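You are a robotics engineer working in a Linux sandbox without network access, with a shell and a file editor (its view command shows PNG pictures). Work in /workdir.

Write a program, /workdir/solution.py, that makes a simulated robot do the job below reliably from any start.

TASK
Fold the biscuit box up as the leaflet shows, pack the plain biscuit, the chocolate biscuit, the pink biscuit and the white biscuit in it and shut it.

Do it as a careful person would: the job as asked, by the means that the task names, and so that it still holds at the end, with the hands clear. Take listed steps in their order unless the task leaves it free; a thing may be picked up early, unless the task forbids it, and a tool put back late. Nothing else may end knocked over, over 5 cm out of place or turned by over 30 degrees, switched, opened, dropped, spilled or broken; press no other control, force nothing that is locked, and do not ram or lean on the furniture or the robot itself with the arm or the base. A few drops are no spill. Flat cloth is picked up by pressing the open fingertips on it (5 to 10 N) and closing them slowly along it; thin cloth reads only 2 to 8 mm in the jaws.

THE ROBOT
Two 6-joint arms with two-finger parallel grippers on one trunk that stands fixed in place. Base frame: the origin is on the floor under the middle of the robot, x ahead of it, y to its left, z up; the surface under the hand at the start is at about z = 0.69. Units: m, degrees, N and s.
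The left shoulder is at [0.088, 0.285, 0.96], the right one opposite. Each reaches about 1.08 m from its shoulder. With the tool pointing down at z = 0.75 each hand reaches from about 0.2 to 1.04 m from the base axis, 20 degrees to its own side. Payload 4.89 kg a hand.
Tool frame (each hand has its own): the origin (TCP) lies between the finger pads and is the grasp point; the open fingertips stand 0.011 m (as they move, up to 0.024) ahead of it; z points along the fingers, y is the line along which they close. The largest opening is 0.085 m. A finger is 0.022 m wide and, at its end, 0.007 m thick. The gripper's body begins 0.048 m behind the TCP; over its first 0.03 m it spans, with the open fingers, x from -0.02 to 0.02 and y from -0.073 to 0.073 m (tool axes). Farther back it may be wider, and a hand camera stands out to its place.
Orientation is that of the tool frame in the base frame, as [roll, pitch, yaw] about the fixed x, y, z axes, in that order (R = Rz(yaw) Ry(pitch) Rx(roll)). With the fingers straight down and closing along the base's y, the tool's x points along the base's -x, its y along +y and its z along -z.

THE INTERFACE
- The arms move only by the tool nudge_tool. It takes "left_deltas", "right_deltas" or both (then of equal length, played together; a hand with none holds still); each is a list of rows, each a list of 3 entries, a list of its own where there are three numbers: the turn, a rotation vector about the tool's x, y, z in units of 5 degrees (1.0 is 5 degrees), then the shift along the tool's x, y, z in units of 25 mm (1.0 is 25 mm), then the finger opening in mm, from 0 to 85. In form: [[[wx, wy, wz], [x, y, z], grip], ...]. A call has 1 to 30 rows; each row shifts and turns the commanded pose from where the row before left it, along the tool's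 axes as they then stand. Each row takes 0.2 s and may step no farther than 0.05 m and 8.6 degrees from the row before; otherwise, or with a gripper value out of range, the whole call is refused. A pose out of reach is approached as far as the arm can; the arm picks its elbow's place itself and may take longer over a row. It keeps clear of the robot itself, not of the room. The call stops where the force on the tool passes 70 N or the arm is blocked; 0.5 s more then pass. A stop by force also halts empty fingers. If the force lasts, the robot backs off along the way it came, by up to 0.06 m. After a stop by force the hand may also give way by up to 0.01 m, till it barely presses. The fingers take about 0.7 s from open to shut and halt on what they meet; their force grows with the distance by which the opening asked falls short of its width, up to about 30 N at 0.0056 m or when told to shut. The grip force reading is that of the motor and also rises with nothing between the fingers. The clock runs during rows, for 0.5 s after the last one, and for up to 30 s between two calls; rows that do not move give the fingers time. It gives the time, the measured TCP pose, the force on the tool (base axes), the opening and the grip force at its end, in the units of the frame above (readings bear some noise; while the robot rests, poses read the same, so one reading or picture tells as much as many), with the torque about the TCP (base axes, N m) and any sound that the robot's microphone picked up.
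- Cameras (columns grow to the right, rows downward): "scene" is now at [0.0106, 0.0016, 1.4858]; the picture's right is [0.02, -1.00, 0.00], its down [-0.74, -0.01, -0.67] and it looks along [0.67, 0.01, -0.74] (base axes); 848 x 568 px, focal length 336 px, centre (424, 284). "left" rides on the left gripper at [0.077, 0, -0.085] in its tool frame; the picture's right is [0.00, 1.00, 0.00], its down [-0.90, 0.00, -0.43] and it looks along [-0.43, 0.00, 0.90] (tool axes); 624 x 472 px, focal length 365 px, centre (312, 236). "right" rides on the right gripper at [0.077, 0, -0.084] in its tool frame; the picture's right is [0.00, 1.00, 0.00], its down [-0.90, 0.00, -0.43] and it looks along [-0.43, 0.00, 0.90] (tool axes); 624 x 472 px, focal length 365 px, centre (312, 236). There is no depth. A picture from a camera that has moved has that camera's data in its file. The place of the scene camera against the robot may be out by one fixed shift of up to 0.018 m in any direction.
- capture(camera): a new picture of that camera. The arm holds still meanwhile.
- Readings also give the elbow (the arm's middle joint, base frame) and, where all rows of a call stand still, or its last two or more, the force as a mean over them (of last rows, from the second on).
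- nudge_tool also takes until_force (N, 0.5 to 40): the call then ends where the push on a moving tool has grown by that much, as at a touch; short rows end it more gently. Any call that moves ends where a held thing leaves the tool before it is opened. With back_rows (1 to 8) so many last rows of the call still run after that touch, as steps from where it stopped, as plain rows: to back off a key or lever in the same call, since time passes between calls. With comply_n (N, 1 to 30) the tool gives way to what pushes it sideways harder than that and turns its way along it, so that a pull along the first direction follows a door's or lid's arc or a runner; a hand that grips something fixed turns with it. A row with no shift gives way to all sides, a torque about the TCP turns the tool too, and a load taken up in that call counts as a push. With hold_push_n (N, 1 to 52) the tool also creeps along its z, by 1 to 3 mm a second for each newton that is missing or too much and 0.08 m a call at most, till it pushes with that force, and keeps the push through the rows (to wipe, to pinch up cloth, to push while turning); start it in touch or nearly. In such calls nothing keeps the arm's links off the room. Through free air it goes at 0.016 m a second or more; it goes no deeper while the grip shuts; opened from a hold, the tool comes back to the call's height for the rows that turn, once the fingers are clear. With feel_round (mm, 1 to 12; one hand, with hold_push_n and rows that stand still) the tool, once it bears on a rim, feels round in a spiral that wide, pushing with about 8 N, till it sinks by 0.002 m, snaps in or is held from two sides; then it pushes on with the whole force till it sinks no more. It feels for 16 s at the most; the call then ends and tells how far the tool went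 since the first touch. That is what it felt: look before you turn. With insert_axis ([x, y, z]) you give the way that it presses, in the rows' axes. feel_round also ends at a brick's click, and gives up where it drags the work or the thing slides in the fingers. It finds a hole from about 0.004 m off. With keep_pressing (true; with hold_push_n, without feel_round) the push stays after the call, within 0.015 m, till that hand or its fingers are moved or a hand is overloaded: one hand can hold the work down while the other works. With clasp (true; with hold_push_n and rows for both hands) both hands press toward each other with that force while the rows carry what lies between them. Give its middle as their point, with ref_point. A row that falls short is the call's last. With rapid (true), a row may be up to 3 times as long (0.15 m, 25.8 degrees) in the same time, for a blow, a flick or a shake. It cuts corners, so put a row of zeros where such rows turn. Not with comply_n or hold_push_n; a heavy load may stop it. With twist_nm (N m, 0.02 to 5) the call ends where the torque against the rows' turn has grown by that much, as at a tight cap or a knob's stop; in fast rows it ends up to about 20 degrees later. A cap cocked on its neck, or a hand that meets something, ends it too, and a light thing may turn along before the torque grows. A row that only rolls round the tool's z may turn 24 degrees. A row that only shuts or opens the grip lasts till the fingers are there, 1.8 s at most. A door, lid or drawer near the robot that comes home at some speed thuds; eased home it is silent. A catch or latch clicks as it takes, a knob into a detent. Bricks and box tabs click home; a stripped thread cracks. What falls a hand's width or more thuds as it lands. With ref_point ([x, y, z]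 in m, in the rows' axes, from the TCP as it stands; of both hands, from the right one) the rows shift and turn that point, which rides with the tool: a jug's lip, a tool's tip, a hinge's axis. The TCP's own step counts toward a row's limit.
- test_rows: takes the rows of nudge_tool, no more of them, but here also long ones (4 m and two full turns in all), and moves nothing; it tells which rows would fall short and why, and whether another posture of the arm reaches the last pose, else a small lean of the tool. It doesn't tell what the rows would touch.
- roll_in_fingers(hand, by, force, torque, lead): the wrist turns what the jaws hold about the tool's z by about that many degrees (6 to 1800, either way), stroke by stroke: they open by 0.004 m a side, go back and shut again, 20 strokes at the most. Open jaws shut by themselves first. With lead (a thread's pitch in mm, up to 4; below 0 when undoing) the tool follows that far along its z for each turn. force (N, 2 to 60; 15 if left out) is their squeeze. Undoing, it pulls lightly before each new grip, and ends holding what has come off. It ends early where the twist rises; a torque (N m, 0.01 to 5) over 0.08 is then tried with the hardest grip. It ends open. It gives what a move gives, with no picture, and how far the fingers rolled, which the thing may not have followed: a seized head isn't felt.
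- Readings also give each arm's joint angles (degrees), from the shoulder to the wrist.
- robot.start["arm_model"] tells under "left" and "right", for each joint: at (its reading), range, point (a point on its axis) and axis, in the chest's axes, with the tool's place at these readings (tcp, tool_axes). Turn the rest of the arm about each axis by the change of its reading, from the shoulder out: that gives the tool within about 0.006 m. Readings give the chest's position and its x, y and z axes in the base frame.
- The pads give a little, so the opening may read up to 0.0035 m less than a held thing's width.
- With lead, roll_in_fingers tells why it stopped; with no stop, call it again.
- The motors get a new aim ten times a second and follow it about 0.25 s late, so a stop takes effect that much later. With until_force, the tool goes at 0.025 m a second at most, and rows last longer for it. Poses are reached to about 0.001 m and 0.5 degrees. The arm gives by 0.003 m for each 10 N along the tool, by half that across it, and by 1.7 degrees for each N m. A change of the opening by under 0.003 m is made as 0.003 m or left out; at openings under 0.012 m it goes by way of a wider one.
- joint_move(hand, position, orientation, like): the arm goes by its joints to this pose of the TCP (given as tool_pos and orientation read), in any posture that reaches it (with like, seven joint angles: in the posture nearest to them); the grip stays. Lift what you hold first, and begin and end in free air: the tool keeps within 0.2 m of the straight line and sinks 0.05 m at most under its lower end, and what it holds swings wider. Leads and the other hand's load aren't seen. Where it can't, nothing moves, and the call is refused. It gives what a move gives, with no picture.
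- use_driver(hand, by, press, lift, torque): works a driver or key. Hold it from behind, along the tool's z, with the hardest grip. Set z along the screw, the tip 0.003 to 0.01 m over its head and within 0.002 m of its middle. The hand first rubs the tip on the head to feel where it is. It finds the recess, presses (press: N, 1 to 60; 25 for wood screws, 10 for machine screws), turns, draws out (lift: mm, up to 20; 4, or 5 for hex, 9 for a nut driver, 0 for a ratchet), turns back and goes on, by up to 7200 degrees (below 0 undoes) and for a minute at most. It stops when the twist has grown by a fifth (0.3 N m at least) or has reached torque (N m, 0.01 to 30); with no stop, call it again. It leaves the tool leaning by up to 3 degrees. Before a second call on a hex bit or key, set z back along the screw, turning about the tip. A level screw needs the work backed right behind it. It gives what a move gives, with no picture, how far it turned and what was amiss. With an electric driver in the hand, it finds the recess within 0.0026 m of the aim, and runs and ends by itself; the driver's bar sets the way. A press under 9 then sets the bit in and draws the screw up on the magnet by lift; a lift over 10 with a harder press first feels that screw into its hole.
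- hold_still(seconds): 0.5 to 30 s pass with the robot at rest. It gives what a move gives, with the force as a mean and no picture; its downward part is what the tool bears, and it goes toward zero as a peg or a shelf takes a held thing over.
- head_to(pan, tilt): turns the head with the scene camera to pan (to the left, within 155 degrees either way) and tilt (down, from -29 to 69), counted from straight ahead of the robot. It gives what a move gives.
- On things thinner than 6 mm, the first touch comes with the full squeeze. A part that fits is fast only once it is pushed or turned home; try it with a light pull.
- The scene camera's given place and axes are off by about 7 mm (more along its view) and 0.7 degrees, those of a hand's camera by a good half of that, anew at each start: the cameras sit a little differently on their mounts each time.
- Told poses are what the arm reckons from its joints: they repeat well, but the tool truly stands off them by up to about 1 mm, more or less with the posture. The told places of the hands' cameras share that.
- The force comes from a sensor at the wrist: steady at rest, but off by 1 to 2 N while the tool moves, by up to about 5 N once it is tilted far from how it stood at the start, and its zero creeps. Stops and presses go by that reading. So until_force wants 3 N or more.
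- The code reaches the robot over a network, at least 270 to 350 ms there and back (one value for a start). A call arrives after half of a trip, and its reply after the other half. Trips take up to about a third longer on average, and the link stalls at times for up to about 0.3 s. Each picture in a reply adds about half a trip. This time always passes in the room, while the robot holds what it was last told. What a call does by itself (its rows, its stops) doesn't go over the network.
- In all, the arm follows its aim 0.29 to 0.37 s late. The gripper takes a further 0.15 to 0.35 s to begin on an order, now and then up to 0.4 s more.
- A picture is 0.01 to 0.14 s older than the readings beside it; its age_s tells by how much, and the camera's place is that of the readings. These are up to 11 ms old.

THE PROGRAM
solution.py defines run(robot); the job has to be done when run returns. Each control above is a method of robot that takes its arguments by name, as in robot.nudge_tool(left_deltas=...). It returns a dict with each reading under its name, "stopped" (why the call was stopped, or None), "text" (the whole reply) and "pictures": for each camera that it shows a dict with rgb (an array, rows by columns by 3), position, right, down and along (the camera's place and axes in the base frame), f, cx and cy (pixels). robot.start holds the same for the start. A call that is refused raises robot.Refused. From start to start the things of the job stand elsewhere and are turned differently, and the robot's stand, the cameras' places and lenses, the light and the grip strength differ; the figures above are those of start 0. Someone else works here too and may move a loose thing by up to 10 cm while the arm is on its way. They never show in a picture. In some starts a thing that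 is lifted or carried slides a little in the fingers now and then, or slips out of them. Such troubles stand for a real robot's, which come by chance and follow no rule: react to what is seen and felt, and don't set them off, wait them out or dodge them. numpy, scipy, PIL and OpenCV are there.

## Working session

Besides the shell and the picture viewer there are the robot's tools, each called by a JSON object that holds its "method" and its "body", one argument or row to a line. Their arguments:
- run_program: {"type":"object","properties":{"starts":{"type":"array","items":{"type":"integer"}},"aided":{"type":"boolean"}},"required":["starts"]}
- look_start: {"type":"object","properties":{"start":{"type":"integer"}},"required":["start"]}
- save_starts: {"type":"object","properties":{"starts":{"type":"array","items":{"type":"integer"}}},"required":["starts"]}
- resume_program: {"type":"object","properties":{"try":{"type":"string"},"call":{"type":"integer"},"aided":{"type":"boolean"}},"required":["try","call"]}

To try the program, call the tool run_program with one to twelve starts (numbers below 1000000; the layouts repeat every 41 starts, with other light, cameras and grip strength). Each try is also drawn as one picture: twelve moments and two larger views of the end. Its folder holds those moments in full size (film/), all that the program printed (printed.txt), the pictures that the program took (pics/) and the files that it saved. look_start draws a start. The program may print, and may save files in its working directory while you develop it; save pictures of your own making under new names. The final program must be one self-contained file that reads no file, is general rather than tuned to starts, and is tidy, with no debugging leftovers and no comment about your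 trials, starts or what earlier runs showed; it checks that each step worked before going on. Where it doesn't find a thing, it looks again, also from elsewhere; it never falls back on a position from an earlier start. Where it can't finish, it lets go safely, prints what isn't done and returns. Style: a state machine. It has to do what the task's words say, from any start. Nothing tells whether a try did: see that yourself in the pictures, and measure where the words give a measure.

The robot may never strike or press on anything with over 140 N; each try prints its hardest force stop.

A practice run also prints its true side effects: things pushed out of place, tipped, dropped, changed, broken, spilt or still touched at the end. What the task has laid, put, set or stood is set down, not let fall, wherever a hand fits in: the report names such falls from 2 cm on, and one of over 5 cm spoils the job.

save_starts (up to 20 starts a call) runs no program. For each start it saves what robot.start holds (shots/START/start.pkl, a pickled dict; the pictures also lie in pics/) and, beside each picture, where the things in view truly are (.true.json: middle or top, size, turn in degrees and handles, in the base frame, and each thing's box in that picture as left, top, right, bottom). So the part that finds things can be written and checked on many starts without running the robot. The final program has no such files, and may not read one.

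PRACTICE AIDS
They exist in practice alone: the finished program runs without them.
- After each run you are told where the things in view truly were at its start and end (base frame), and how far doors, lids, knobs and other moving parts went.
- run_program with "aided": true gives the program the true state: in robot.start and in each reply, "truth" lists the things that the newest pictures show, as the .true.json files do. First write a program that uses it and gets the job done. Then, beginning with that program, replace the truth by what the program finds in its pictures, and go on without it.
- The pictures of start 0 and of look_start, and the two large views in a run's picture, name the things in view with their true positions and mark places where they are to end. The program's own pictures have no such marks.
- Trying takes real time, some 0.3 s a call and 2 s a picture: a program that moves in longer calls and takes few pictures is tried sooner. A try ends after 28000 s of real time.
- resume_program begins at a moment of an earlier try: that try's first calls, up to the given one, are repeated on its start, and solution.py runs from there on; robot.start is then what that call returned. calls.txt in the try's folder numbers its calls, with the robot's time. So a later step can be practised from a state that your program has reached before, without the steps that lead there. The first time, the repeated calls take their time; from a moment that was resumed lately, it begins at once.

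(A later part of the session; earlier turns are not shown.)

```bash
cd /workdir && cat steps.py && cat lib0.py
```

```text
from lib0 import *
HAND={1:'left',-1:'right'}
def V(*a): return np.array(a,float)
def hold(b,s,u=0,v=10,lean=20,force=35):
    h=HAND[s]; R=ori(-90*s,lean); p=b.tip(h)[0]
    b.path(None,**{h:[((p[0],p[1],max(p[2],90)),),((u,s*v,90),R,0),((u,s*v,10),)]})
    b.press(h,force)
def release(b,s,v=150):
    h=HAND[s]; p=b.tip(h)[0]
    b.path(None,**{h:[((p[0],p[1],90),),((0,s*v,100),)]})
def grab_edge(b,h,edge,out,R,force=15,reach=11,z=None):
    "edge: xy of the point of the card's edge; out: outward heading. Leaves the tip pressing on it."
    o=np.r_[unit(out),0]; E=np.r_[edge,0]; p=b.tip(h)[0]; st=E+o*(reach+8)
    if z is None:
        b.path(None,**{h:[(st+[0,0,max(p[2],20)],R),(st+[0,0,5],)]})
        b.by(h,(0,0,-10),until_force=3,step=2,tag=None); z=b.tip(h)[0][2]
    else: b.path(None,**{h:[(st+[0,0,p[2]],R),(st+[0,0,z+4],),(st+[0,0,z+1],),(st+[0,0,z],)]})
    f0=b.F(h)@o
    b.by(h,-o*11+[0,0,-.3],step=3,tag='edge')
    for k in range(6):
        f=b.F(h)@o-f0
        if f>force-2: break
        b.by(h,-o*min(5,(force-f)/2.6),step=2,tag='edge')
    return z
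def side(b,s,peak=141):
    h=HAND[s]; R=ori(-90*s); L=51.2
    b.go(h,(0,s*157,90),R,0,tag=None)
    z=grab_edge(b,h,(0,s*137.7),90*s,R)
    p=b.tip(h)[0]
    b.path('lift1',step=9,**{h:[(p+V(0,-s*L*(1-unit(t)[0]),L*unit(t)[1]),) for t in np.arange(4,29,4)]})
    grab_edge(b,h,(0,s*137),90*s,R,force=10,z=z+0.5)
    p=b.tip(h)[0]; pts=[]
    for t in np.arange(15,90,5):
        c,n=unit(t); pts.append((V(0,s*(86.5+L*c+1.5*n+11-4*np.clip((60-t)/30,0,1)),1.5+L*n-10),))
    for t in list(np.arange(90,peak,5))+[peak]:
        c,n=unit(t); pts.append((V(0,s*(86.5+43*c+1.5*n+11),1.5+43*n-1.5*c),))
    b.path('fold',step=9,**{h:pts})
    b.dwell(h,10)
    b.path('back',step=9,**{h:pts[:-12:-2]+[((0,s*125,40),),((0,s*125,70),)]})
def ear(b,s,e,peak=147,z=30):
    h=HAND[s]; R=ori(0); w=40; v0=89.5
    P=lambda a,c,z:V(e*(73.2+a),s*(v0-c),z)   # c of the gripper's middle
    def at(phi,r=36):
        c,n=unit(phi); a=r*c+1.5*n; k=r*n-1.5*c
        return a+11,(k-7 if phi<=90 else k)-w/2
    b.path(None,**{h:[(P(40,-50,75),R,w),(P(40,-50,z),)]})
    pts=[(P(*at(t),z),) for t in np.arange(0,91,10)]
    b.path('ear90',step=8,**{h:pts})
    c,n=unit(peak); a=36*c+1.5*n+11; k=36*n-1.5*c; w1=k+2
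    b.path('ear',step=8,**{h:[(P(5,w/2-4,z),),(P(a,w/2-4,z),),(P(a,k-w1/2,z),None,w1)]})
    b.dwell(h,10); b.snap(h)
    b.path('back',step=8,**{h:[(P(a,w/2-4,z),None,w),(P(25,w/2-4,z),),(P(25,w/2-4,75),)]})
def pry(b,e,top=40,force=12,r=42,v=-87.5,parts=4):
    "raise front (e=-1) or back wall (e=1) by friction on its right edge"
    h='right'; R=ori(90); u=e*(76.5+r)
    b.go(h,(u,v-35,70),R,0,tag=None)
    grab_edge(b,h,(u,v),-90,R,force=force)
    p=b.tip(h)[0]
    for ts in np.array_split(np.arange(5,top+1,5),parts):
        b.path('pry',step=9,**{h:[(p+V(-e*r*(1-unit(t)[0]),0,r*unit(t)[1]),) for t in ts]})
    b.dwell(h,2)
    b.by(h,(0,-25,0),tag='off')

def hold_side(b,u=10,force=20):
    h='left'; R=ori(0,-25); p=b.tip(h)[0]; ax=R[:,2]; P=V(u,86.5,16)
    b.path(None,**{h:[((p[0],p[1],100),),(P+[0,3,0]-ax*90,R,35),(P+[0,3,0],),(P,None,16),(P,None,0),(P,),(P,),(P,)]})
    b.press(h,force)
def front_a(b,top=225,v=0):
    h='right'; R=ori(90); L=105.5
    def on(H,r,t):
        c,n=unit(t); return V(H[0],v,H[1])+r*V(-c,0,n)+V(-n,0,-c)*(1.5+7*abs(n))
    def under(t):
        c,n=unit(t); return V(-76.5-L*c-9,v,1.5+L*n-15)
    b.path(None,**{h:[((-170,-125,60),),((-215,v,60),R,0),(under(14)-V(15,0,0),)]})
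    b.path('front90',step=12,**{h:[(under(t),) for t in np.arange(14,91,5)]})
    pts=[(on((-76.5+6.7*min(1,(t-90)/90),52.5),38,t),) for t in np.arange(95,top+1,5)]
    b.path('front135',step=12,**{h:pts[:9]})
    b.path('front180',step=12,**{h:pts[9:18]})
    b.path('front225',step=12,**{h:pts[18:]}); b.dwell(h,5); b.snap('scene')
    b.path('back',step=15,**{h:pts[:8:-3]+[((-120,0,110),)]})
def front_b(b,v=0):
    h='right'
    def inner(t,ri):
        c,n=unit(t); return V(-69.8-ri*c-1.5*n,v,52.5+ri*n-1.5*c)
    def pose(I,roll,w=None):
        y=V(unit(roll)[0],0,unit(roll)[1])
        if w is None: w=(I[0]+78)/y[0]
        return (I-y*w/2,ori(90,0,-roll),w)
    H=V(-76.5,v,1.5)
    y=V(unit(50)[0],0,unit(50)[1])
    pts=[pose(H+rot('y',f-90)@V(-1.5,0,24)+75*y,50,75) for f in np.arange(50,91,5)]
    p,R,w=pts[0]
    b.path('b0',**{h:[(p+V(-50,0,45),R,w),(p+V(-30,0,15),)]})
    b.path('b1',step=8,**{h:pts}); b.snap(h)
    b.path('b180',step=5,turn=5,**{h:[pose(inner(180,34),45)]})
    for ts in ((190,200,210),(220,230,240,245,250)):
        b.path(f'b{ts[-1]}',step=5,turn=5,**{h:[pose(inner(t,np.interp(t,(200,250),(34,44))),np.interp(t,(180,245),(45,0))) for t in ts]})
    b.dwell(h,1); b.snap(h)
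    b.path('shut',step=2,**{h:[(V(-68,v,8),None,14),(V(-72,v,8),None,0)]}); b.dwell(h,2); b.snap(h)
def front_c(b,v=0):
    h='right'
    def on(t,extra=0):
        c,n=unit(t); ro=np.interp(t,(210,255),(0,25)); y=V(unit(ro)[0],0,-unit(ro)[1])
        r=np.interp(t,(215,250),(32,40))
        return (V(-69.8,v,52.5)+r*V(-c,0,n)+V(-n,0,-c)*1.5+7*y-V(extra,0,0),ori(90,0,ro))
    b.path('c',step=5,turn=3,**{h:[on(t) for t in (230,235,240,245,250)]})
    b.go(h,b.tip(h)[0],ori(90,0,25))
    for k in range(9): b.by(h,(-2.5,0,1.2),step=2,tag='x')
    b.snap(h); b.snap('scene')
    b.by(h,(35,0,0),tag='off'); b.snap(h)

def seat(b):
    h='right'
    b.by(h,(0,0,0),None,30,tag='open'); b.by(h,(0,0,60),tag=None); b.go(h,(-72,0,66),ori(0),0); b.go(h,(-72,0,58),tag=None)
    for k in range(5): b.by(h,(0,0,-3),step=1.5,tag='seat')
    b.by(h,(0,0,30))

def fold(b,h,H,out,L,peak,R,dwell=10):
    "H: xy on the hinge, out: outward heading"
    o=np.r_[unit(out),0]; H=np.r_[H,0]; Z=V(0,0,1); p=b.tip(h)[0]
    b.path(None,**{h:[((p[0],p[1],max(p[2],90)),),(H+o*(L+19)+Z*90,R,0)]})
    z=grab_edge(b,h,(H+o*L)[:2],out,R)
    p=b.tip(h)[0]
    b.path('lift1',step=9,**{h:[(p-o*L*(1-unit(t)[0])+Z*L*unit(t)[1],) for t in np.arange(4,29,4)]})
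    grab_edge(b,h,(H+o*(L-.7))[:2],out,R,force=10,z=z+0.5)
    pts=[]; r=L-8
    for t in np.arange(15,90,5):
        c,n=unit(t); pts.append((H+o*(L*c+1.5*n+11-4*np.clip((60-t)/30,0,1))+Z*max(1,1.5+L*n-10),))
    for t in list(np.arange(90,peak,5))+[peak]:
        c,n=unit(t); pts.append((H+o*(r*c+1.5*n+11)+Z*(1.5+r*n-1.5*c),))
    b.path('fold',step=9,**{h:pts})
    b.dwell(h,dwell)
    b.path('back',step=9,**{h:pts[:-14:-2]+[(H+o*30+Z*35,),(H+o*30+Z*70,)]})
def pinch_front(b,h='right',v=0,z=22):
    s=1 if h=='left' else -1; p=b.tip(h)[0]
    b.path('pinch',**{h:[((p[0],p[1],100),),((-73,v,100),ori(-90*s),35),((-73,v,z),),(None,None,14),(None,None,0),(None,),(None,),(None,)]})
def let_go(b,h,g=35):
    p=b.tip(h)[0]; R=b.tip(h)[1]
    b.path(None,**{h:[(p,None,g),(p,),(p,),(p,),(p-R[:,2]*90,)]})

def raise_lid(b,top=90):
    h='right'; H=V(76.5,0,1.5); P=V(225,-81,18); R=ori(0,-10); p=b.tip(h)[0]
    b.path('wing',**{h:[((p[0],p[1],100),),(P-R[:,2]*80,R,30),(P,),(None,None,14),(None,None,0),(None,),(None,),(None,)]})
    for ts in np.array_split(np.arange(5,top+1,5),3):
        b.path('raise',step=20,**{h:[(H+rot('y',-t)@(P-H),rot('y',-t)@R) for t in ts]})
    b.dwell(h,3)
    b.path('lower',step=20,**{h:[(H+rot('y',-t)@(P-H),rot('y',-t)@R) for t in np.arange(top,54,-5)]})
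    let_go(b,h,30)
def stand(b,v=40,lam=40):
    b.path(None,left=[((-130,v+30,110),ori(0,lam),0),((-76,v,62),)]); b.press('left',15)
def shut(b,v=-40,fine=False):
    h='right'; R=ori(40); hw=12.9; pts=[]
    for t in np.arange(34,91,4):
        c,n=unit(t); pts.append((V(76.5+194*c+1.5*n+hw,v,1.5+194*n-14),))
    p=b.tip(h)[0]
    b.path('behind',**{h:[((p[0],-170,p[2]),),((270,-170,200),R,0),((270,v,200),),(pts[0][0]+V(20,0,0),)]})
    b.path('up',step=15,**{h:pts})
    on=lambda t:(V(76.5+115*unit(t)[0]+1.5*unit(t)[1]+hw,v,52.6+115*unit(t)[1]-1.5*unit(t)[0]),)
    for ts in np.array_split(np.arange(95,156,4),8 if fine else 1):
        b.path(f'shut{ts[-1]}',step=10,**{h:[on(t) for t in ts]})
        if np.linalg.norm(b.F(h))>12: b.snap('scene','left'); return
    p=b.tip('left')[0]
    for lam in (20,0): b.path('lean',turn=3,left=[(p+V(0,0,(40-lam)*0.08),ori(0,lam))])
    b.press('left',15); b.snap('scene','left')
    for t in (160,165):
        b.path(f'shut{t}',step=4,**{h:[on(t)]})
        if b.F(h)[2]>15: return
    b.by('left',(-10,0,12),step=3,tag='horn off'); b.by('left',(-60,60,50))
    for t in (170,175,179): b.path(f'shut{t}',step=4,**{h:[on(t)]})
    b.by(h,(0,0,6),step=2); b.by(h,(0,0,60),step=10)
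import numpy as np, json, re
from scipy.spatial.transform import Rotation as Rot
from PIL import Image
np.set_printoptions(suppress=True,linewidth=200)
DOWN=np.diag([-1.,1.,-1.])
HANDS=('left','right')
_log=open('log.txt','w')
def log(*a): print(*a,file=_log,flush=True)
def rot(axis,deg):
    a=np.array({'x':[1,0,0],'y':[0,1,0],'z':[0,0,1]}[axis] if isinstance(axis,str) else axis,float)
    return Rot.from_rotvec(a/np.linalg.norm(a)*np.radians(deg)).as_matrix()
def ori(yaw,lean=0,roll=0):
    "yaw: heading of tool -x; lean>0: tip ahead of wrist along the heading; roll>0: tip to the left of the wrist"
    return rot('z',yaw)@rot('y',-lean)@rot('x',roll)@DOWN
SHORT={'right side':'RS','left side':'LS','right front ear':'RF','left front ear':'LF','right back ear':'RB','left back ear':'LB','front wall':'FW','wall top':'WT','inner wall':'IW','back wall':'BW','lid':'LID','lid flap':'FL','right lid wing':'RW','left lid wing':'LW'}
def ahead(w): return (24-57*(0.995-np.sqrt(1-(-0.1+w/114)**2)))/1000
class Bot:
    """Works in the box frame, mm; positions are of the shut fingertips' end (24 mm ahead of TCP)."""
    def __init__(s,robot):
        s.r=robot; s.last=robot.start if 'left_width' in robot.start else robot.hold_still(seconds=0.5); s.n=0; s.holder=None; s.mute=()
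        s.grip={h:float(np.clip(round(s.last[h+'_width']*1000),0,85)) for h in HANDS}
        s.cmd={}; s.sync(); s.truth={}; s.upd(robot.start); s.upd(s.last); s.o=np.array([0,0,.69]); s.Rb=np.eye(3)
    def upd(s,r):
        s.truth={t['name']:t for t in r.get('truth',[])} or s.truth
    def frame(s):
        t=s.truth['biscuit box']; s.o=np.array(t['centre']); s.o[2]=0.69; s.Rb=rot('z',t['yaw']+90)
    def meas(s,h):
        return np.array(s.last[h+'_tool_pos'],float),Rot.from_euler('xyz',s.last[h+'_orientation'],degrees=True).as_matrix()
    def sync(s,*hs):
        for h in hs or HANDS: s.cmd[h]=s.meas(h)
    def tobox(s,p,R,w): return s.Rb.T@(p+R[:,2]*ahead(w)-s.o)*1000,s.Rb.T@R
    def tip(s,h): return s.tobox(*s.cmd[h],s.grip[h])
    def tipm(s,h): return s.tobox(*s.meas(h),s.grip[h])
    def F(s,h): return s.Rb.T@np.array(s.last[h+'_wrist_force'])
    def angles(s): return ' '.join(f"{SHORT[n[12:]]}={t['now']:.0f}" for n,t in s.truth.items() if 'now' in t and abs(t['now'])>0.5 and SHORT[n[12:]] not in s.mute)
    def boxpose(s):
        t=s.truth.get('biscuit box')
        if not t: return ''
        d=s.Rb.T@(np.array(t['centre'])-s.o)*1000
        return f"box({d[0]:.0f},{d[1]:.0f},{d[2]:.0f},y{t['yaw']+90-np.degrees(np.arctan2(s.Rb[1,0],s.Rb[0,0])):.0f},t{t['tilt']})"
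    def show(s,tag,hs=HANDS):
        f=lambda v,k:'('+','.join(f'{x:.{k}f}' for x in v)+')'
        snd=[l for l in s.last['text'].split('\n') if not l.startswith(('left','right','chest','head','t:','stopped'))]
        log(f'#{s.n}',tag,*[f"{h[0].upper()}{f(s.tipm(h)[0],1)} F{f(s.F(h),1)} w{s.last[h+'_width']*1000:.0f}" for h in hs if h!=s.holder or tag=='press'],s.angles(),s.boxpose(),(s.last['stopped'] or '')[:90],*snd)
    def path(s,tag='',step=40,turn=7,left=None,right=None,**kw):
        """waypoints: (tip, R or None, grip or None)"""
        W={h:w for h,w in(('left',left),('right',right)) if w}
        cur={h:s.tip(h)+(s.grip[h],) for h in W}; seq={h:[] for h in W}
        for i in range(max(len(w) for w in W.values())):
            tg={}; n=1
            for h,w in W.items():
                x=(tuple(w[i])+(None,None))[:3] if i<len(w) else (None,None,None)
                tg[h]=tuple(c if v is None else v for v,c in zip(x,cur[h])); tg[h]=(np.array(tg[h][0],float),)+tg[h][1:]
                ang=np.degrees(Rot.from_matrix(cur[h][1].T@tg[h][1]).magnitude())
                n=max(n,int(np.ceil(np.linalg.norm(tg[h][0]-cur[h][0])/step-1e-6)),int(np.ceil(ang/turn-1e-6)))
            for h in W:
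                p0,R0,g0=cur[h]; p1,R1,g=tg[h]; rv=Rot.from_matrix(R0.T@R1).as_rotvec()
                for k in range(1,n+1):
                    R=s.Rb@R0@Rot.from_rotvec(rv*k/n).as_matrix()
                    seq[h].append((s.o+s.Rb@(p0+(p1-p0)*k/n)/1000-R[:,2]*ahead(g0+(g-g0)*k/n),R,g0+(g-g0)*k/n))
                cur[h]=tg[h]
        N=len(next(iter(seq.values())))
        for h in HANDS:
            if h not in W and h!=s.holder: s.sync(h)
        if s.holder in W: s.holder=None
        i=0
        while i<N:
            args={}
            for h in W:
                p,R=s.cmd[h]; rows=[]
                for p1,R1,g in seq[h][i:i+30]:
                    rv=Rot.from_matrix(R.T@R1).as_rotvec(); a=np.degrees(np.linalg.norm(rv))
                    if a>8.5: rv*=8.5/a; R1=R@Rot.from_rotvec(rv).as_matrix()
                    d=p1-p; d*=min(1,0.0495/max(np.linalg.norm(d),1e-9)); p1=p+d
                    rows.append([list(np.degrees(rv)/5),list(R.T@d/0.025),float(g)]); p,R=p1,R1
                args[h+'_deltas']=rows; s.cmd[h]=(p,R); s.grip[h]=g
            s.last=s.r.nudge_tool(**args,**kw); s.n+=1; s.upd(s.last)
            st=s.last['stopped']
            if 'out of reach' in s.last['text']: log(s.last['text']); raise SystemExit('reach')
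            if st or 'hold_push_n' in kw or 'comply_n' in kw: s.sync(*W)
            if st and 'held thing' in st:
                log('  resume:',st); m=re.search(r'row (\d+)',st); i+=max(1,int(m.group(1))-1) if m else 30; i=min(i,N-1); s.nres=getattr(s,'nres',0)+1
                if s.nres<50: continue
            if st: break
            i+=30
        for h in W:
            e=np.linalg.norm(s.meas(h)[0]-s.cmd[h][0])*1000
            if e>12: log('  OFF',h,round(e,1))
        if tag is not None: s.show(tag)
        return s.last['stopped']
    def go(s,h,p,R=None,g=None,tag='',**kw): return s.path(tag,**{h:[(p,R,g)]},**kw)
    def by(s,h,d,R=None,g=None,**kw): return s.go(h,s.tip(h)[0]+np.array(d,float),R,g,**kw)
    def wait(s,t,tag=None):
        s.last=s.r.hold_still(seconds=t); s.n+=1; s.upd(s.last)
        if tag: s.show(tag)
    def dwell(s,h,t,tag='dwell'):
        s.path(tag,**{h:[(s.tip(h)[0],)]*int(t/0.2)})
    def snap(s,*cams):
        for c in cams:
            r=s.r.capture(camera=c); s.n+=1; s.upd(r)
        return r['pictures'][c]
    def press(s,h,n,rows=6,tag='press',**kw):
        ax=s.cmd[h][1].T@[0,0,-1.]
        s.last=s.r.nudge_tool(**{h+'_deltas':[[[0,0,0],[0,0,0],s.grip[h]]]*rows},hold_push_n=n,keep_pressing=True,insert_axis=list(ax),**kw); s.n+=1; s.upd(s.last)
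        s.holder=h; s.sync(h); p,R=s.cmd[h]; s.cmd[h]=(p+R@ax*n*0.0004,R); s.show(tag)
def unit(deg): return np.array([np.cos(np.radians(deg)),np.sin(np.radians(deg))])
```

```bash
cd /workdir && cat tools.py kin.py v.sh w/k2.py w/t1.py solution.py; ls runs | tail -20; cat shots/5/pics/000_scene.true.json | head -60
```

```text
import numpy as np, json, cv2, glob, os
from PIL import Image, ImageDraw
def load(path):
    d=json.load(open(path+'.json'))
    for k in('position','right','down','along'): d[k]=np.array(d[k])
    d['rgb']=np.array(Image.open(path+'.png').convert('RGB')); return d
def proj(c,P):
    d=np.asarray(P)-c['position']; z=d@c['along']
    return np.stack([c['cx']+c['f']*(d@c['right'])/z,c['cy']+c['f']*(d@c['down'])/z],-1)
def ortho(c,o,yaw,ur,vr,z,res):
    u=np.arange(ur[1],ur[0],-res); v=np.arange(vr[1],vr[0],-res)
    U,V=np.meshgrid(u,v,indexing='ij'); a=np.radians(yaw)
    P=np.stack([o[0]+U*np.cos(a)-V*np.sin(a),o[1]+U*np.sin(a)+V*np.cos(a),np.full_like(U,z)],-1)
    q=(proj(c,P)-0.5).astype(np.float32)
    return cv2.remap(c['rgb'],q[...,0],q[...,1],cv2.INTER_CUBIC)
def mont(ims,out,sc=1.0,cols=3,labels=None):
    ims=[Image.fromarray(i) if isinstance(i,np.ndarray) else i for i in ims]
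    w,h=int(max(i.width for i in ims)*sc),int(max(i.height for i in ims)*sc)
    cols=min(cols,len(ims))
    M=Image.new('RGB',(cols*w,((len(ims)+cols-1)//cols)*h))
    for i,im in enumerate(ims):
        im=im.resize((int(im.width*sc),int(im.height*sc)),Image.LANCZOS)
        if labels: ImageDraw.Draw(im).text((3,3),labels[i],fill=(255,0,0))
        M.paste(im,((i%cols)*w,(i//cols)*h))
    M.save(out)
def lastrun(): return sorted(glob.glob('/workdir/runs/*'),key=os.path.getmtime)[-1]
import numpy as np, pickle
from scipy.spatial.transform import Rotation as Rot
M=pickle.load(open('/workdir/shots/3/start.pkl','rb'))['arm_model']
IDX=[0,1,3,4,5,6]
def rod(a,t):
    K=np.array([[0,-a[2],a[1]],[a[2],0,-a[0]],[-a[1],a[0],0]]); return np.eye(3)+np.sin(t)*K+(1-np.cos(t))*K@K
class Arm:
    def __init__(s,h):
        m=M[h]; s.q0=np.radians(m['at'])[IDX]; s.P=np.array(m['point'])[IDX]+[0,0,.96]; s.A=np.array(m['axis'])[IDX]; s.A/=np.linalg.norm(s.A,axis=1)[:,None]
        s.rng=np.array(m['range'])[IDX]; s.tcp=np.array(m['tcp'])+[0,0,.96]; s.R=Rot.from_matrix(np.array(m['tool_axes']).T).as_matrix()
    def fk(s,q):
        R=np.eye(3); t=np.zeros(3); P=[];A=[]
        for p,a,d in zip(s.P,s.A,q-s.q0):
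            p1=R@p+t; a1=R@a; P.append(p1);A.append(a1); Q=rod(a1,d); R=Q@R; t=Q@(t-p1)+p1
        return R@s.tcp+t,R@s.R,np.array(P),np.array(A)
    def ik(s,p,R,q=None):
        q=(s.q0 if q is None else q).copy(); p0,R0,_,_=s.fk(q)
        rv=Rot.from_matrix(R@R0.T).as_rotvec()
        for k in list(np.linspace(0,1,8)[1:])+[1]*12:
            x,Q,P,A=s.fk(q); e=np.r_[p0+(p-p0)*k-x,Rot.from_matrix(Rot.from_rotvec(rv*k).as_matrix()@R0@Q.T).as_rotvec()*.3]
            if k==1 and np.linalg.norm(e)<2e-4: break
            J=np.vstack([np.cross(A,x-P).T,A.T*.3]); q+=np.clip(np.linalg.solve(J.T@J+1e-4*np.eye(6),J.T@e),-.5,.5)
            q[2]=max(q[2],0.02)
        return q,np.linalg.norm(e)
    def caps(s,q):
        x,R,P,A=s.fk(q); inw=(P[4]-P[3]); inw/=np.linalg.norm(inw); z=R[:,2]
        w2=P[4]+A[4]*((P[5]-P[4])@A[4])
        return [(P[1],P[2]+inw*.13,.06),(P[2],P[3],.045),(P[3],P[4]+inw*.05,.045),(P[4],w2+(w2-P[4])*.5,.045),(w2-z*.05,x-z*.09,.042),(x-z*.09,x-z*.05,.04),(x-z*.09+R[:,0]*.07,x-z*.1+R[:,0]*.07,.025),(x-z*.05,x+z*.015,.012)]
def segd(a,b,c,d):
    t=np.linspace(0,1,12)[:,None]; X=a+(b-a)*t; Y=c+(d-c)*t
    return np.linalg.norm(X[:,None]-Y[None],axis=2).min()
ARMS={h:Arm(h) for h in('left','right')}
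def gap(ql,qr):
    return min(segd(a,b,c,d)-r-s for a,b,r in ARMS['left'].caps(ql) for c,d,s in ARMS['right'].caps(qr))
DOWN=np.diag([-1.,1.,-1.])
def rot(ax,d): return Rot.from_euler(ax,d,degrees=True).as_matrix()
def ori(yaw,lean=0,roll=0): return rot('z',yaw)@rot('y',-lean)@rot('x',roll)@DOWN
def solve(h,c,psi,tip,R):
    B=rot('z',psi); R=B@R; p=np.r_[c,.69]+B@np.array(tip,float)/1000-R[:,2]*.024
    q,e=ARMS[h].ik(p,R); d=np.degrees(q)
    m=np.minimum(d-ARMS[h].rng[:,0],ARMS[h].rng[:,1]-d)
    return q,(-99 if e>1e-3 else m.min()),m.argmin()
def table(poses,cs,psi):
    print(' '*14,*[f'{c[0]:.2f},{c[1]:.2f}   ' for c in cs])
    for name,L,Rr in poses:
        out=[]
        for c in cs:
            ql,ml,jl=solve('left',c,psi,*L); qr,mr,jr=solve('right',c,psi,*Rr)
            out.append(f'{ml:3.0f}/{mr:3.0f} g{gap(ql,qr)*1000:4.0f} ')
        print(f'{name:14s}',*out)
if __name__=='__main__':
    print('refusal gap',gap(np.radians([45.6,50.6,84.6,145.9,100.3,-46.1]),np.radians([0.6,70.2,27.1,97.2,89.8,1.6])))
    hl=((0,10,3),ori(-90,20)); hr=((0,-10,3),ori(90,20)); hs=((10,86.5,16),ori(0,-25))
    P1=[('sideR',hl,((0,-58,35),ori(90))),('sideL',((0,58,35),ori(-90)),hr),('sideL0',((0,157,0),ori(-90)),hr),('earRF',hl,((-55,-75,30),ori(0))),('earRB',hl,((55,-75,30),ori(0))),('earLF',((-55,75,30),ori(0)),hr),('earLB',((113,140,30),ori(0)),hr),
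     ('a0',hs,((-215,0,10),ori(90))),('a1',hs,((-35,0,40),ori(90))),('b0',hs,((-120,0,95),ori(90,0,-50))),('b1',hs,((-55,0,50),ori(90,0,-50)))]
    cs=[(.58,-.12),(.58,-.2),(.58,-.3),(.66,-.12),(.66,-.3),(.72,-.12),(.72,-.33),(.77,-.33)]
    table(P1,cs,0)
    hd=((145,0,3),ori(0,30))
    P2=[('raise',((-73,0,22),ori(90)),((58,0,220),ori(90))),('under',((-73,0,22),ori(90)),((335,0,70),ori(90))),('wingL0',hd,((235,160,0),ori(-90))),('wingL',hd,((235,60,17),ori(-90))),('wingR',hd,((235,-60,17),ori(90))),('wingR0',hd,((235,-160,0),ori(90))),('flap',hd,((275,0,30),ori(0))),
     ('horn40',((-74,45,54),ori(0,40)),((-15,-40,103),ori(40))),('horn0',((-74,45,54),ori(0,0)),((-24,-40,80),ori(40)))]
    cs=[(.62,-.05),(.62,-.15),(.62,-.25),(.68,-.1),(.68,-.25),(.75,-.05),(.75,-.15),(.75,-.25)]
    table(P2,cs,-90)
#!/bin/bash
# v.sh [scale] [cols] [first] : log of the last run and a montage of its pictures
cd /workdir; R=$(ls -td runs/* | head -1); cat $R/log.txt | cut -c1-260
python3 -c "
from tools import *
r='$R'; fs=sorted(glob.glob(r+'/pics/*.png'))[${3:-3}:]
def op(f):
    im=Image.open(f).convert('RGB')
    return im.crop((250,140,650,443)).resize((624,472),Image.LANCZOS) if 'scene' in f else im.rotate(180)
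if fs: mont([op(f) for f in fs],'w/a.png',${1:-0.7},${2:-3},[os.path.basename(f)[:-4] for f in fs])"
import sys; sys.path.insert(0,'/workdir')
from kin import *
hl=((0,10,3),ori(-90,20)); hr=((0,-10,3),ori(90,20)); hs=((30,86.5,16),ori(-179,0))
P1=[('sideR',hl,((0,-58,35),ori(90))),('sideL',((0,58,35),ori(-90)),hr),('earLF',((-55,75,30),ori(0)),hr),('earLB',((113,140,30),ori(0)),hr),('pry',hl,((-166,-120,0),ori(90))),
 ('a1',hs,((-35,-10,40),ori(90))),('b0',hs,((-120,-10,95),ori(90,0,-50)))]
cs=[(.64,-.1),(.64,-.2),(.64,-.3),(.69,-.12),(.69,-.25),(.69,-.30),(.69,-.34)]
table(P1,cs,0)
hd=((150,0,3),ori(30,35))
P2=[('wingL0',hd,((235,160,0),ori(90))),('wingL',hd,((235,60,17),ori(90))),('wingR',hd,((235,-60,17),ori(90))),('wingR0',hd,((235,-160,0),ori(90))),('flap',hd,((275,0,30),ori(0))),
 ('horn0',((-74,45,54),ori(0,0)),((-24,-40,80),ori(40))),('horn0b',((-74,-45,54),ori(0,0)),((-10,40,80),ori(90,0,15))),('horn0c',((-74,0,54),ori(0,0)),((0,0,80),ori(90,0,20))),('put',((30,35,10),ori(30)),((300,0,200),ori(90)))]
cs=[(.62,-.05),(.62,-.15),(.62,-.25),(.69,-.05),(.69,-.15),(.69,-.25),(.69,-.28)]
table(P2,cs,-90)
import sys,time; sys.path.insert(0,'/workdir')
exec(open('p1_base.py').read()+open('p2_sight.py').read())
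from tools import load,mont,json
from PIL import Image
np.set_printoptions(suppress=True,precision=1,linewidth=160)
Z1=[(-150,150,-185,180),(130,320,-135,135),(-225,-130,-95,95)]
R1=[(LEFT,(120,118),0,910),(LEFT,(0,58),0,905),(LEFT,(25,86),0,900),(RIGHT,(-287,0),320,900)]
Z2=[(-115,130,-100,100),(130,280,-175,175),(270,360,-90,90)]
R2=[(LEFT,(-29,36),0,905),(LEFT,(0,0),0,905),(LEFT,(42,-62),0,900),(RIGHT,(232,-160),380,900),(RIGHT,(232,160),0,890)]
ims=[]
for s in range(int(sys.argv[1]),int(sys.argv[2])):
    T=json.load(open(f'shots/{s}/pics/000_scene.true.json')); T=T if isinstance(T,list) else T['things']; b=[t for t in T if t['name']=='biscuit box'][0]
    t0=time.time(); p=Picture(load(f'shots/{s}/pics/000_scene'),Camera('scene'))
    pl=search_box(p,FLAT,Place(680,-130,0),260,180); f=fit_box([p],pl,FLAT,calibrate=True,spans=(6,4,3,3)); p.camera.mount=f.mount; t1=time.time()
    w=Worktop(p,f.place); a=w.best_place(Place(640,-160,-5),20,Z1,R1); c=w.best_place(Place(630,-100,-90),15,Z2,R2)
    print(s,np.array(f.place)-[b['centre'][0]*1000,b['centre'][1]*1000,b['yaw']+90],f.support,round(f.share,2),'edge',np.array(w.edge).round(),'from',np.array(f.place).round(),np.array(a),np.array(c),round(t1-t0,1),round(time.time()-t1,1))
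    im=p.from_above(w.XS,w.YS,0).clip(0,255).astype(np.uint8).copy(); im[w.room==0]=(255,0,0)
    for pl,Z,col in((a,Z1,(0,0,255)),(c,Z2,(0,160,0))):
        for u0,u1,v0,v1 in Z: cv2.polylines(im,[w.cells(pl.to_world([(u0,v0,0),(u0,v1,0),(u1,v1,0),(u1,v0,0)]))[:,::-1].copy()],True,col)
    cv2.polylines(im,[w.cells(w.edge.to_world([(0,-500,0),(0,500,0)]))[:,::-1].copy()],False,(255,255,0))
    ims.append(np.ascontiguousarray(im[::-1,::-1][:,40:]))
mont(ims,'w/a.png',1,5,[str(i) for i in range(int(sys.argv[1]),40)])
import sys; sys.path.insert(0,'/workdir')
from steps import *
def view(b,h,u,v,z,yaw):
    R=rot('z',yaw)@rot('y',25)@DOWN
    cam=V(77,0,-85-24)
    b.go(h,V(u,v,z)-R@cam,R,0,tag='view'); b.snap(h)
def run(robot):
    b=Bot(robot); b.frame(); b.Rb=np.eye(3)
    b.path('park',left=[((-100,400,250),ori(0),0)],right=[((-100,-350,250),ori(0),0)]); b.snap('scene')
    for h,s in(('right',-1),('left',1)):
        view(b,h,-20,0,360,0); view(b,h,40,s*40,300,-s*90); view(b,h,-20,s*60,240,s*60)
        b.go(h,(-100,s*380,250),ori(0),tag=None)
    b.frame(); h='right'; y=np.degrees(np.arctan2(b.Rb[1,0],b.Rb[0,0]))
    b.path(None,right=[((30,0,80),ori(90),70),((30,0,10),)])
    b.by(h,(0,0,-12),until_force=5,step=2,tag='touch'); b.by(h,(0,0,-1.5),tag='load')
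    P,R=b.tip(h)
    for k in (.25,.5,1): b.path('drag',step=10,turn=2,right=[(P+rot('z',-y)@V(-30,-70,0)*k,rot('z',-y*k)@R)])
    b.by(h,(0,0,50)); b.snap('scene'); b.show('end')
019_start3
020_start3
021_start3
022_start3
023_start3
024_start3
025_start3
026_start3
027_start3
028_start3
029_start3
030_start3
031_start3
032_start3
033_start3
034_start3
035_start20
035_start32
035_start33
035_start5
{"time_s": 0.0, "things": [{"name": "biscuit box", "centre": [0.647, -0.064, 0.691], "size": [0.173, 0.153, 0.003], "yaw": -111.0, "tilt": 0, "foot_top_z": [0.69, 0.693], "box": [421, 258, 493, 313]}, {"name": "plain biscuit", "centre": [0.643, 0.148, 0.708], "size": [0.052, 0.052, 0.028], "yaw": -15.0, "tilt": 0, "foot_top_z": [0.694, 0.722], "box": [378, 268, 396, 287]}, {"name": "biscuit box inside", "top": [0.648, -0.065, 0.693], "size": [0.146, 0.116], "yaw": -111.0}, {"name": "chocolate biscuit", "centre": [0.664, 0.231, 0.708], "size": [0.052, 0.052, 0.028], "yaw": 35.0, "tilt": 0, "foot_top_z": [0.694, 0.722], "box": [351, 262, 370, 280]}, {"name": "pink biscuit", "centre": [0.554, 0.174, 0.708], "size": [0.052, 0.052, 0.028], "yaw": 85.0, "tilt": 0, "foot_top_z": [0.694, 0.722], "box": [364, 292, 384, 312]}, {"name": "white biscuit", "centre": [0.575, 0.256, 0.708], "size": [0.052, 0.052, 0.028], "yaw": 135.0, "tilt": 0, "foot_top_z": [0.694, 0.722], "box": [336, 285, 356, 304]}, {"name": "biscuit tray", "centre": [0.61, 0.202, 0.694], "size": [0.17, 0.2, 0.008], "yaw": 75.0, "tilt": 0, "foot_top_z": [0.69, 0.698], "box": [327, 258, 405, 323]}, {"name": "biscuit box right side", "centre": [0.607, -0.169, 0.691], "moves": "turns", "axis": [-0.93, 0.35, 0.0], "pivot": [0.616, -0.145, 0.691], "now": -0.0, "shut_open": [90.0, 0.0], "box": [478, 275, 510, 319]}, {"name":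 "biscuit box right back ear", "centre": [0.702, -0.205, 0.691], "handles": [[0.724, -0.209, 0.691]], "moves": "turns", "axis": [-0.35, -0.93, 0.0], "pivot": [0.675, -0.195, 0.691], "now": 0.0, "shut_open": [90.0, 0.0], "box": [494, 263, 512, 280]}, {"name": "biscuit box back wall", "centre": [0.742, -0.1, 0.691], "moves": "turns", "axis": [-0.35, -0.93, 0.0], "pivot": [0.718, -0.091, 0.691], "now": -0.0, "shut_open": [90.0, 0.0], "box": [441, 247, 498, 275]}, {"name": "biscuit box left front ear", "centre": [0.59, 0.077, 0.691], "handles": [[0.566, 0.076, 0.691]], "moves": "turns", "axis": [0.35, 0.93, 0.0], "pivot": [0.618, 0.067, 0.691], "now": -0.0, "shut_open": [90.0, 0.0], "box": [401, 287, 421, 307]}, {"name": "biscuit box right front ear", "centre": [0.511, -0.132, 0.691], "handles": [[0.491, -0.12, 0.691]], "moves": "turns", "axis": [0.35, 0.93, 0.0], "pivot": [0.538, -0.143, 0.691], "now": -0.0, "shut_open": [90.0, 0.0], "box": [472, 312, 495, 334]}, {"name": "biscuit box right lid wing", "centre": [0.8, -0.231, 0.691], "handles": [[0.805, -0.249, 0.691]], "moves": "turns", "axis": [-0.93, 0.35, 0.0], "pivot": [0.804, -0.211, 0.691], "now": 0.0, "shut_open": [90.0, 0.0], "box": [497, 236, 519, 262]}, {"name": "biscuit box front wall", "centre": [0.551, -0.028, 0.691], "moves": "turns", "axis": [0.35, 0.93, 0.0], "pivot": [0.575, -0.037, 0.691], "now": -0.0, "shut_open": [90.0, 0.0], "box": [413, 293, 478, 328]}, {"name": "biscuit box lid", "centre": [0.833, -0.135, 0.691], "moves": "turns", "axis": [-0.35, -0.93, 0.0], "pivot": [0.766, -0.109, 0.691], "now": 0.0, "shut_open": [90.0, 0.0], "box": [448, 221, 509, 263]}, {"name": "box leaflet", "centre": [0.864, 0.302, 0.823], "size": [0.42, 0.193, 0.265], "yaw": -89.0, "tilt": 0, "foot_top_z": [0.69, 0.955], "box":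 [276, 148, 414, 251]}]}
```

View /workdir/start0/pics/000_scene.png

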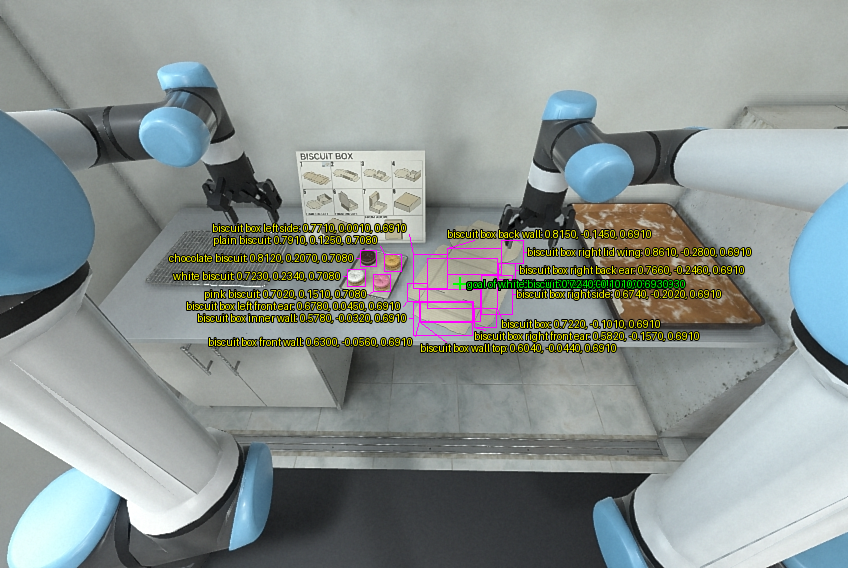

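```bash
cd /workdir && ls runs/034_start3; cat runs/034_start3/solution.py 2>/dev/null; cat runs/034_start3/log.txt | cut -c1-200; echo; cat runs/024_start3/log.txt | cut -c1-200; tail -3 runs/034_start3/calls.txt | cut -c1-200
```

```text
calls.txt
film
film.png
log.txt
pics
printed.txt
solution.py
import sys; sys.path.insert(0,'/workdir')
from steps import *
def run(robot):
    b=Bot(robot); b.frame(); b.mute='LF RF FW WT IW LB RB LS RS'.split()
    let_go(b,'left'); b.go('right',(0,-330,160),ori(0),0)
    p=b.tip('left')[0]
    b.path('pinch',left=[((p[0],p[1],100),),((-73,0,100),ori(90),35),((-73,0,22),),(None,None,14),(None,None,0),(None,),(None,),(None,)])
    P,R=b.tip('left')
    b.path('turn',step=15,turn=4,left=[(V(-45,-20,0)*k+rot('z',-90*k)@P+V(0,0,.7),rot('z',-90*k)@R) for k in np.linspace(0,1,24)[1:]])
    b.snap('scene'); b.frame()
    P,R=b.tip('left'); E=V(-78,0,0)
    tilt=lambda t:(E+rot('y',-t)@(P-E),rot('y',-t)@R)
    b.path('tilt',turn=3,left=[tilt(13)]); b.snap('scene')
    h='right'; L=235.5
    def under(t):
        c,n=unit(t); return V(76.5+L*c+9,0,1.5+L*n-15)
    b.path('in',**{h:[((345,0,150),ori(90)),((345,0,40),),(under(14)+V(-1,0,0),)]})
    b.path('flat',turn=3,left=[tilt(0)]); b.snap('scene')
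    for ts in np.array_split(np.arange(16,97,4),4): b.path('up',step=20,**{h:[(under(t),) for t in ts]})
    b.snap('scene')
    b.path('down',step=20,**{h:[(under(t),) for t in np.arange(92,30,-4)]})
    b.path('off',**{h:[((310,0,220),),((150,0,220),)]}); b.snap('scene')
    on=lambda t:(V(76.5+150*unit(t)[0]-9*unit(t)[1],0,1.5+150*unit(t)[1]+6),)
    b.path('lay',step=15,**{h:[on(t) for t in np.arange(60,-1,-10)]})
    b.press(h,20); b.wait(10,'wait'); b.snap('scene')
    b.path('open',left=[(P,None,35),(P,),(P,),(P,),(P,)]); b.snap('scene')
    b.by('left',(0,0,100),step=10); b.snap('scene'); b.wait(10,'wait')
#2  L(44.6,85.8,79.7) F(1.9,0.7,1.0) w35 R(-0.1,-330.4,159.9) F(0.5,0.6,0.1) w0  box(0,-4,2,y0,t0) 
#3 pinch L(-72.6,-0.5,22.4) F(0.3,0.1,0.7) w10 R(0.1,-330.3,159.7) F(0.7,0.7,-0.1) w0  box(1,-3,2,y0,t0) 
#4 turn L(-45.2,53.1,22.9) F(0.3,0.0,0.5) w10 R(0.1,-330.4,159.7) F(0.5,0.9,0.1) w0  box(-47,-20,2,y270,t0) 
#6 tilt L(-77.6,2.7,23.6) F(-0.0,0.3,1.3) w10 R(310.5,47.8,159.7) F(-0.9,0.6,-0.2) w0  box(-1,1,19,y360,t13) 
#8 in L(-81.1,2.6,22.6) F(-8.3,0.6,1.5) w10 R(315.2,0.0,44.4) F(8.3,0.2,1.3) w0  box(-5,1,17,y360,t12) 
#9 flat L(-74.0,2.3,22.4) F(-2.9,1.1,0.2) w10 R(312.9,-0.3,43.1) F(2.2,-0.3,-0.3) w0 FL=2 LID=10 box(0,0,2,y360,t0) 
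#11 up L(-73.3,2.1,22.6) F(-1.3,0.7,0.4) w10 R(273.0,-0.1,123.9) F(0.7,-0.4,-0.5) w0 FL=3 LID=14 box(0,0,3,y360,t1) 
#12 up L(-73.3,2.0,22.6) F(-1.3,0.6,0.6) w10 R(214.2,-0.2,180.1) F(0.6,0.0,-0.5) w0 FL=3 LID=14 box(0,0,4,y360,t1) 
#13 up L(-73.1,2.4,22.7) F(-1.2,0.6,0.3) w10 R(139.6,-0.2,213.0) F(0.2,0.5,-0.3) w0 FL=3 LID=13 box(0,0,3,y360,t1) 
#14 up L(-73.2,2.4,22.6) F(-1.0,0.4,0.6) w10 R(57.9,-0.5,218.8) F(0.2,0.4,-0.2) w0 FL=3 LID=11 BW=88 box(1,-1,3,y360,t1) 
#16 down L(-73.1,2.4,22.6) F(-0.2,0.2,0.3) w10 R(282.1,-0.1,110.0) F(-0.1,0.6,0.3) w0 FL=1 box(0,0,2,y360,t0) 
#17 off L(-73.4,2.4,22.6) F(-0.4,0.2,0.2) w10 R(146.4,-0.5,218.9) F(0.1,0.8,-0.1) w0 FL=1 box(0,0,2,y360,t0) 
#19 lay L(-73.2,2.4,22.7) F(-0.3,0.3,0.2) w10 R(223.2,-0.2,6.3) F(-0.2,0.9,0.4) w0 LID=-3 FL=1 box(0,0,2,y360,t0) 
#20 press L(-73.2,2.3,22.9) F(0.4,0.6,0.2) w10 R(223.0,-0.5,2.6) F(-0.3,-4.6,19.7) w0 FL=1 box(0,-1,2,y360,t0) 
#21 wait L(-73.3,2.2,22.9) F(-0.3,0.8,0.3) w10 FL=1 box(0,-1,2,y360,t0) 
#23 open L(-72.4,2.8,23.2) F(0.1,0.6,0.5) w36 FL=1 box(0,-1,2,y360,t0) 
#25  L(-73.5,1.2,123.3) F(-0.2,0.1,0.8) w36 FL=1 box(0,-1,2,y360,t0) 
#27 wait L(-72.8,1.7,123.2) F(-0.1,0.1,0.2) w36 FL=1 box(0,-1,2,y360,t0) 

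  resume: stopped in row 8 (right hand): the held thing left the tool; the commanded pose is now the measured one
#2 b250 R(-65.5,0.3,9.5) F(-1.0,3.0,0.6) w26 IW=62 FW=89 LS=90 WT=96 RF=90 LF=90 LB=90 RS=90 RB=88 box(0,0,1,y0,t0) 
#3 shut R(-72.8,0.2,13.7) F(1.9,1.5,-4.5) w9 IW=108 FW=90 LS=91 WT=72 RF=90 LF=90 LB=90 RS=88 RB=88 box(1,0,4,y0,t2) 
#4 dwell R(-73.0,0.3,13.8) F(1.4,1.4,-3.8) w9 IW=108 FW=90 LS=92 WT=72 RF=90 LF=90 LB=90 RS=88 RB=88 box(0,0,4,y0,t2) 
#6 open R(-73.5,-0.7,15.4) F(0.6,0.3,-0.5) w30 IW=103 FW=90 WT=76 LS=90 RF=90 LF=90 LB=90 RS=88 RB=88 box(0,0,1,y0,t0) 
#8  R(-71.9,-0.3,66.4) F(0.7,0.6,0.1) w0 LS=90 WT=78 IW=101 LB=90 FW=90 RF=90 LF=90 RS=89 RB=88 box(0,0,1,y0,t0) 
#10 seat R(-71.8,-0.3,55.4) F(0.8,0.0,1.3) w0 LS=90 WT=78 IW=101 FW=90 LB=90 RF=90 LF=90 RS=89 RB=88 box(0,0,1,y0,t0) 
#11 seat R(-71.9,-0.2,54.9) F(-0.8,-0.6,7.3) w0 LS=90 WT=81 IW=98 FW=90 LB=90 RF=90 LF=90 RS=89 RB=88 box(0,0,1,y0,t0)  heard: click, click
#12 seat R(-71.1,-0.0,54.5) F(-0.2,-1.3,13.3) w0 LS=90 WT=81 IW=98 FW=90 LB=90 RF=91 LF=90 RS=89 RB=88 box(0,0,1,y0,t0) 
#13 seat R(-70.9,-0.0,54.0) F(-0.9,-1.8,17.7) w0 LS=90 WT=85 IW=94 FW=90 LB=90 RF=91 LF=90 RS=89 RB=88 box(0,0,1,y0,t0) 
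  OFF right 10.7 ["right joints allow a turn about the tool's z of: [150.0, -190.0]"]
#14 seat R(-70.7,-0.1,53.6) F(-2.1,-2.2,24.5) w0 LS=90 WT=89 IW=91 FW=90 LB=90 RF=91 LF=90 RS=89 RB=88 box(0,0,1,y0,t0) 
#15  R(-72.2,-0.2,72.9) F(0.7,0.4,-0.3) w0 LS=90 WT=89 LB=90 IW=90 FW=89 RF=90 LF=90 RS=89 RB=88 box(0,0,1,y0,t0) 
#16  R(0.9,-170.2,100.4) F(-0.0,0.3,0.0) w0 LS=90 LB=90 LF=90 IW=90 RS=89 WT=89 FW=89 RB=88 RF=90 box(0,0,1,y0,t0) 
#18 end R(0.9,-170.1,100.4) F(-0.0,0.8,0.2) w0 LS=90 LB=90 LF=90 IW=90 RS=89 WT=89 FW=89 RB=88 RF=90 box(0,0,1,y0,t0) 
143 398.7 s nudge_tool
144 399.1 s capture
145 410.2 s hold_still
```

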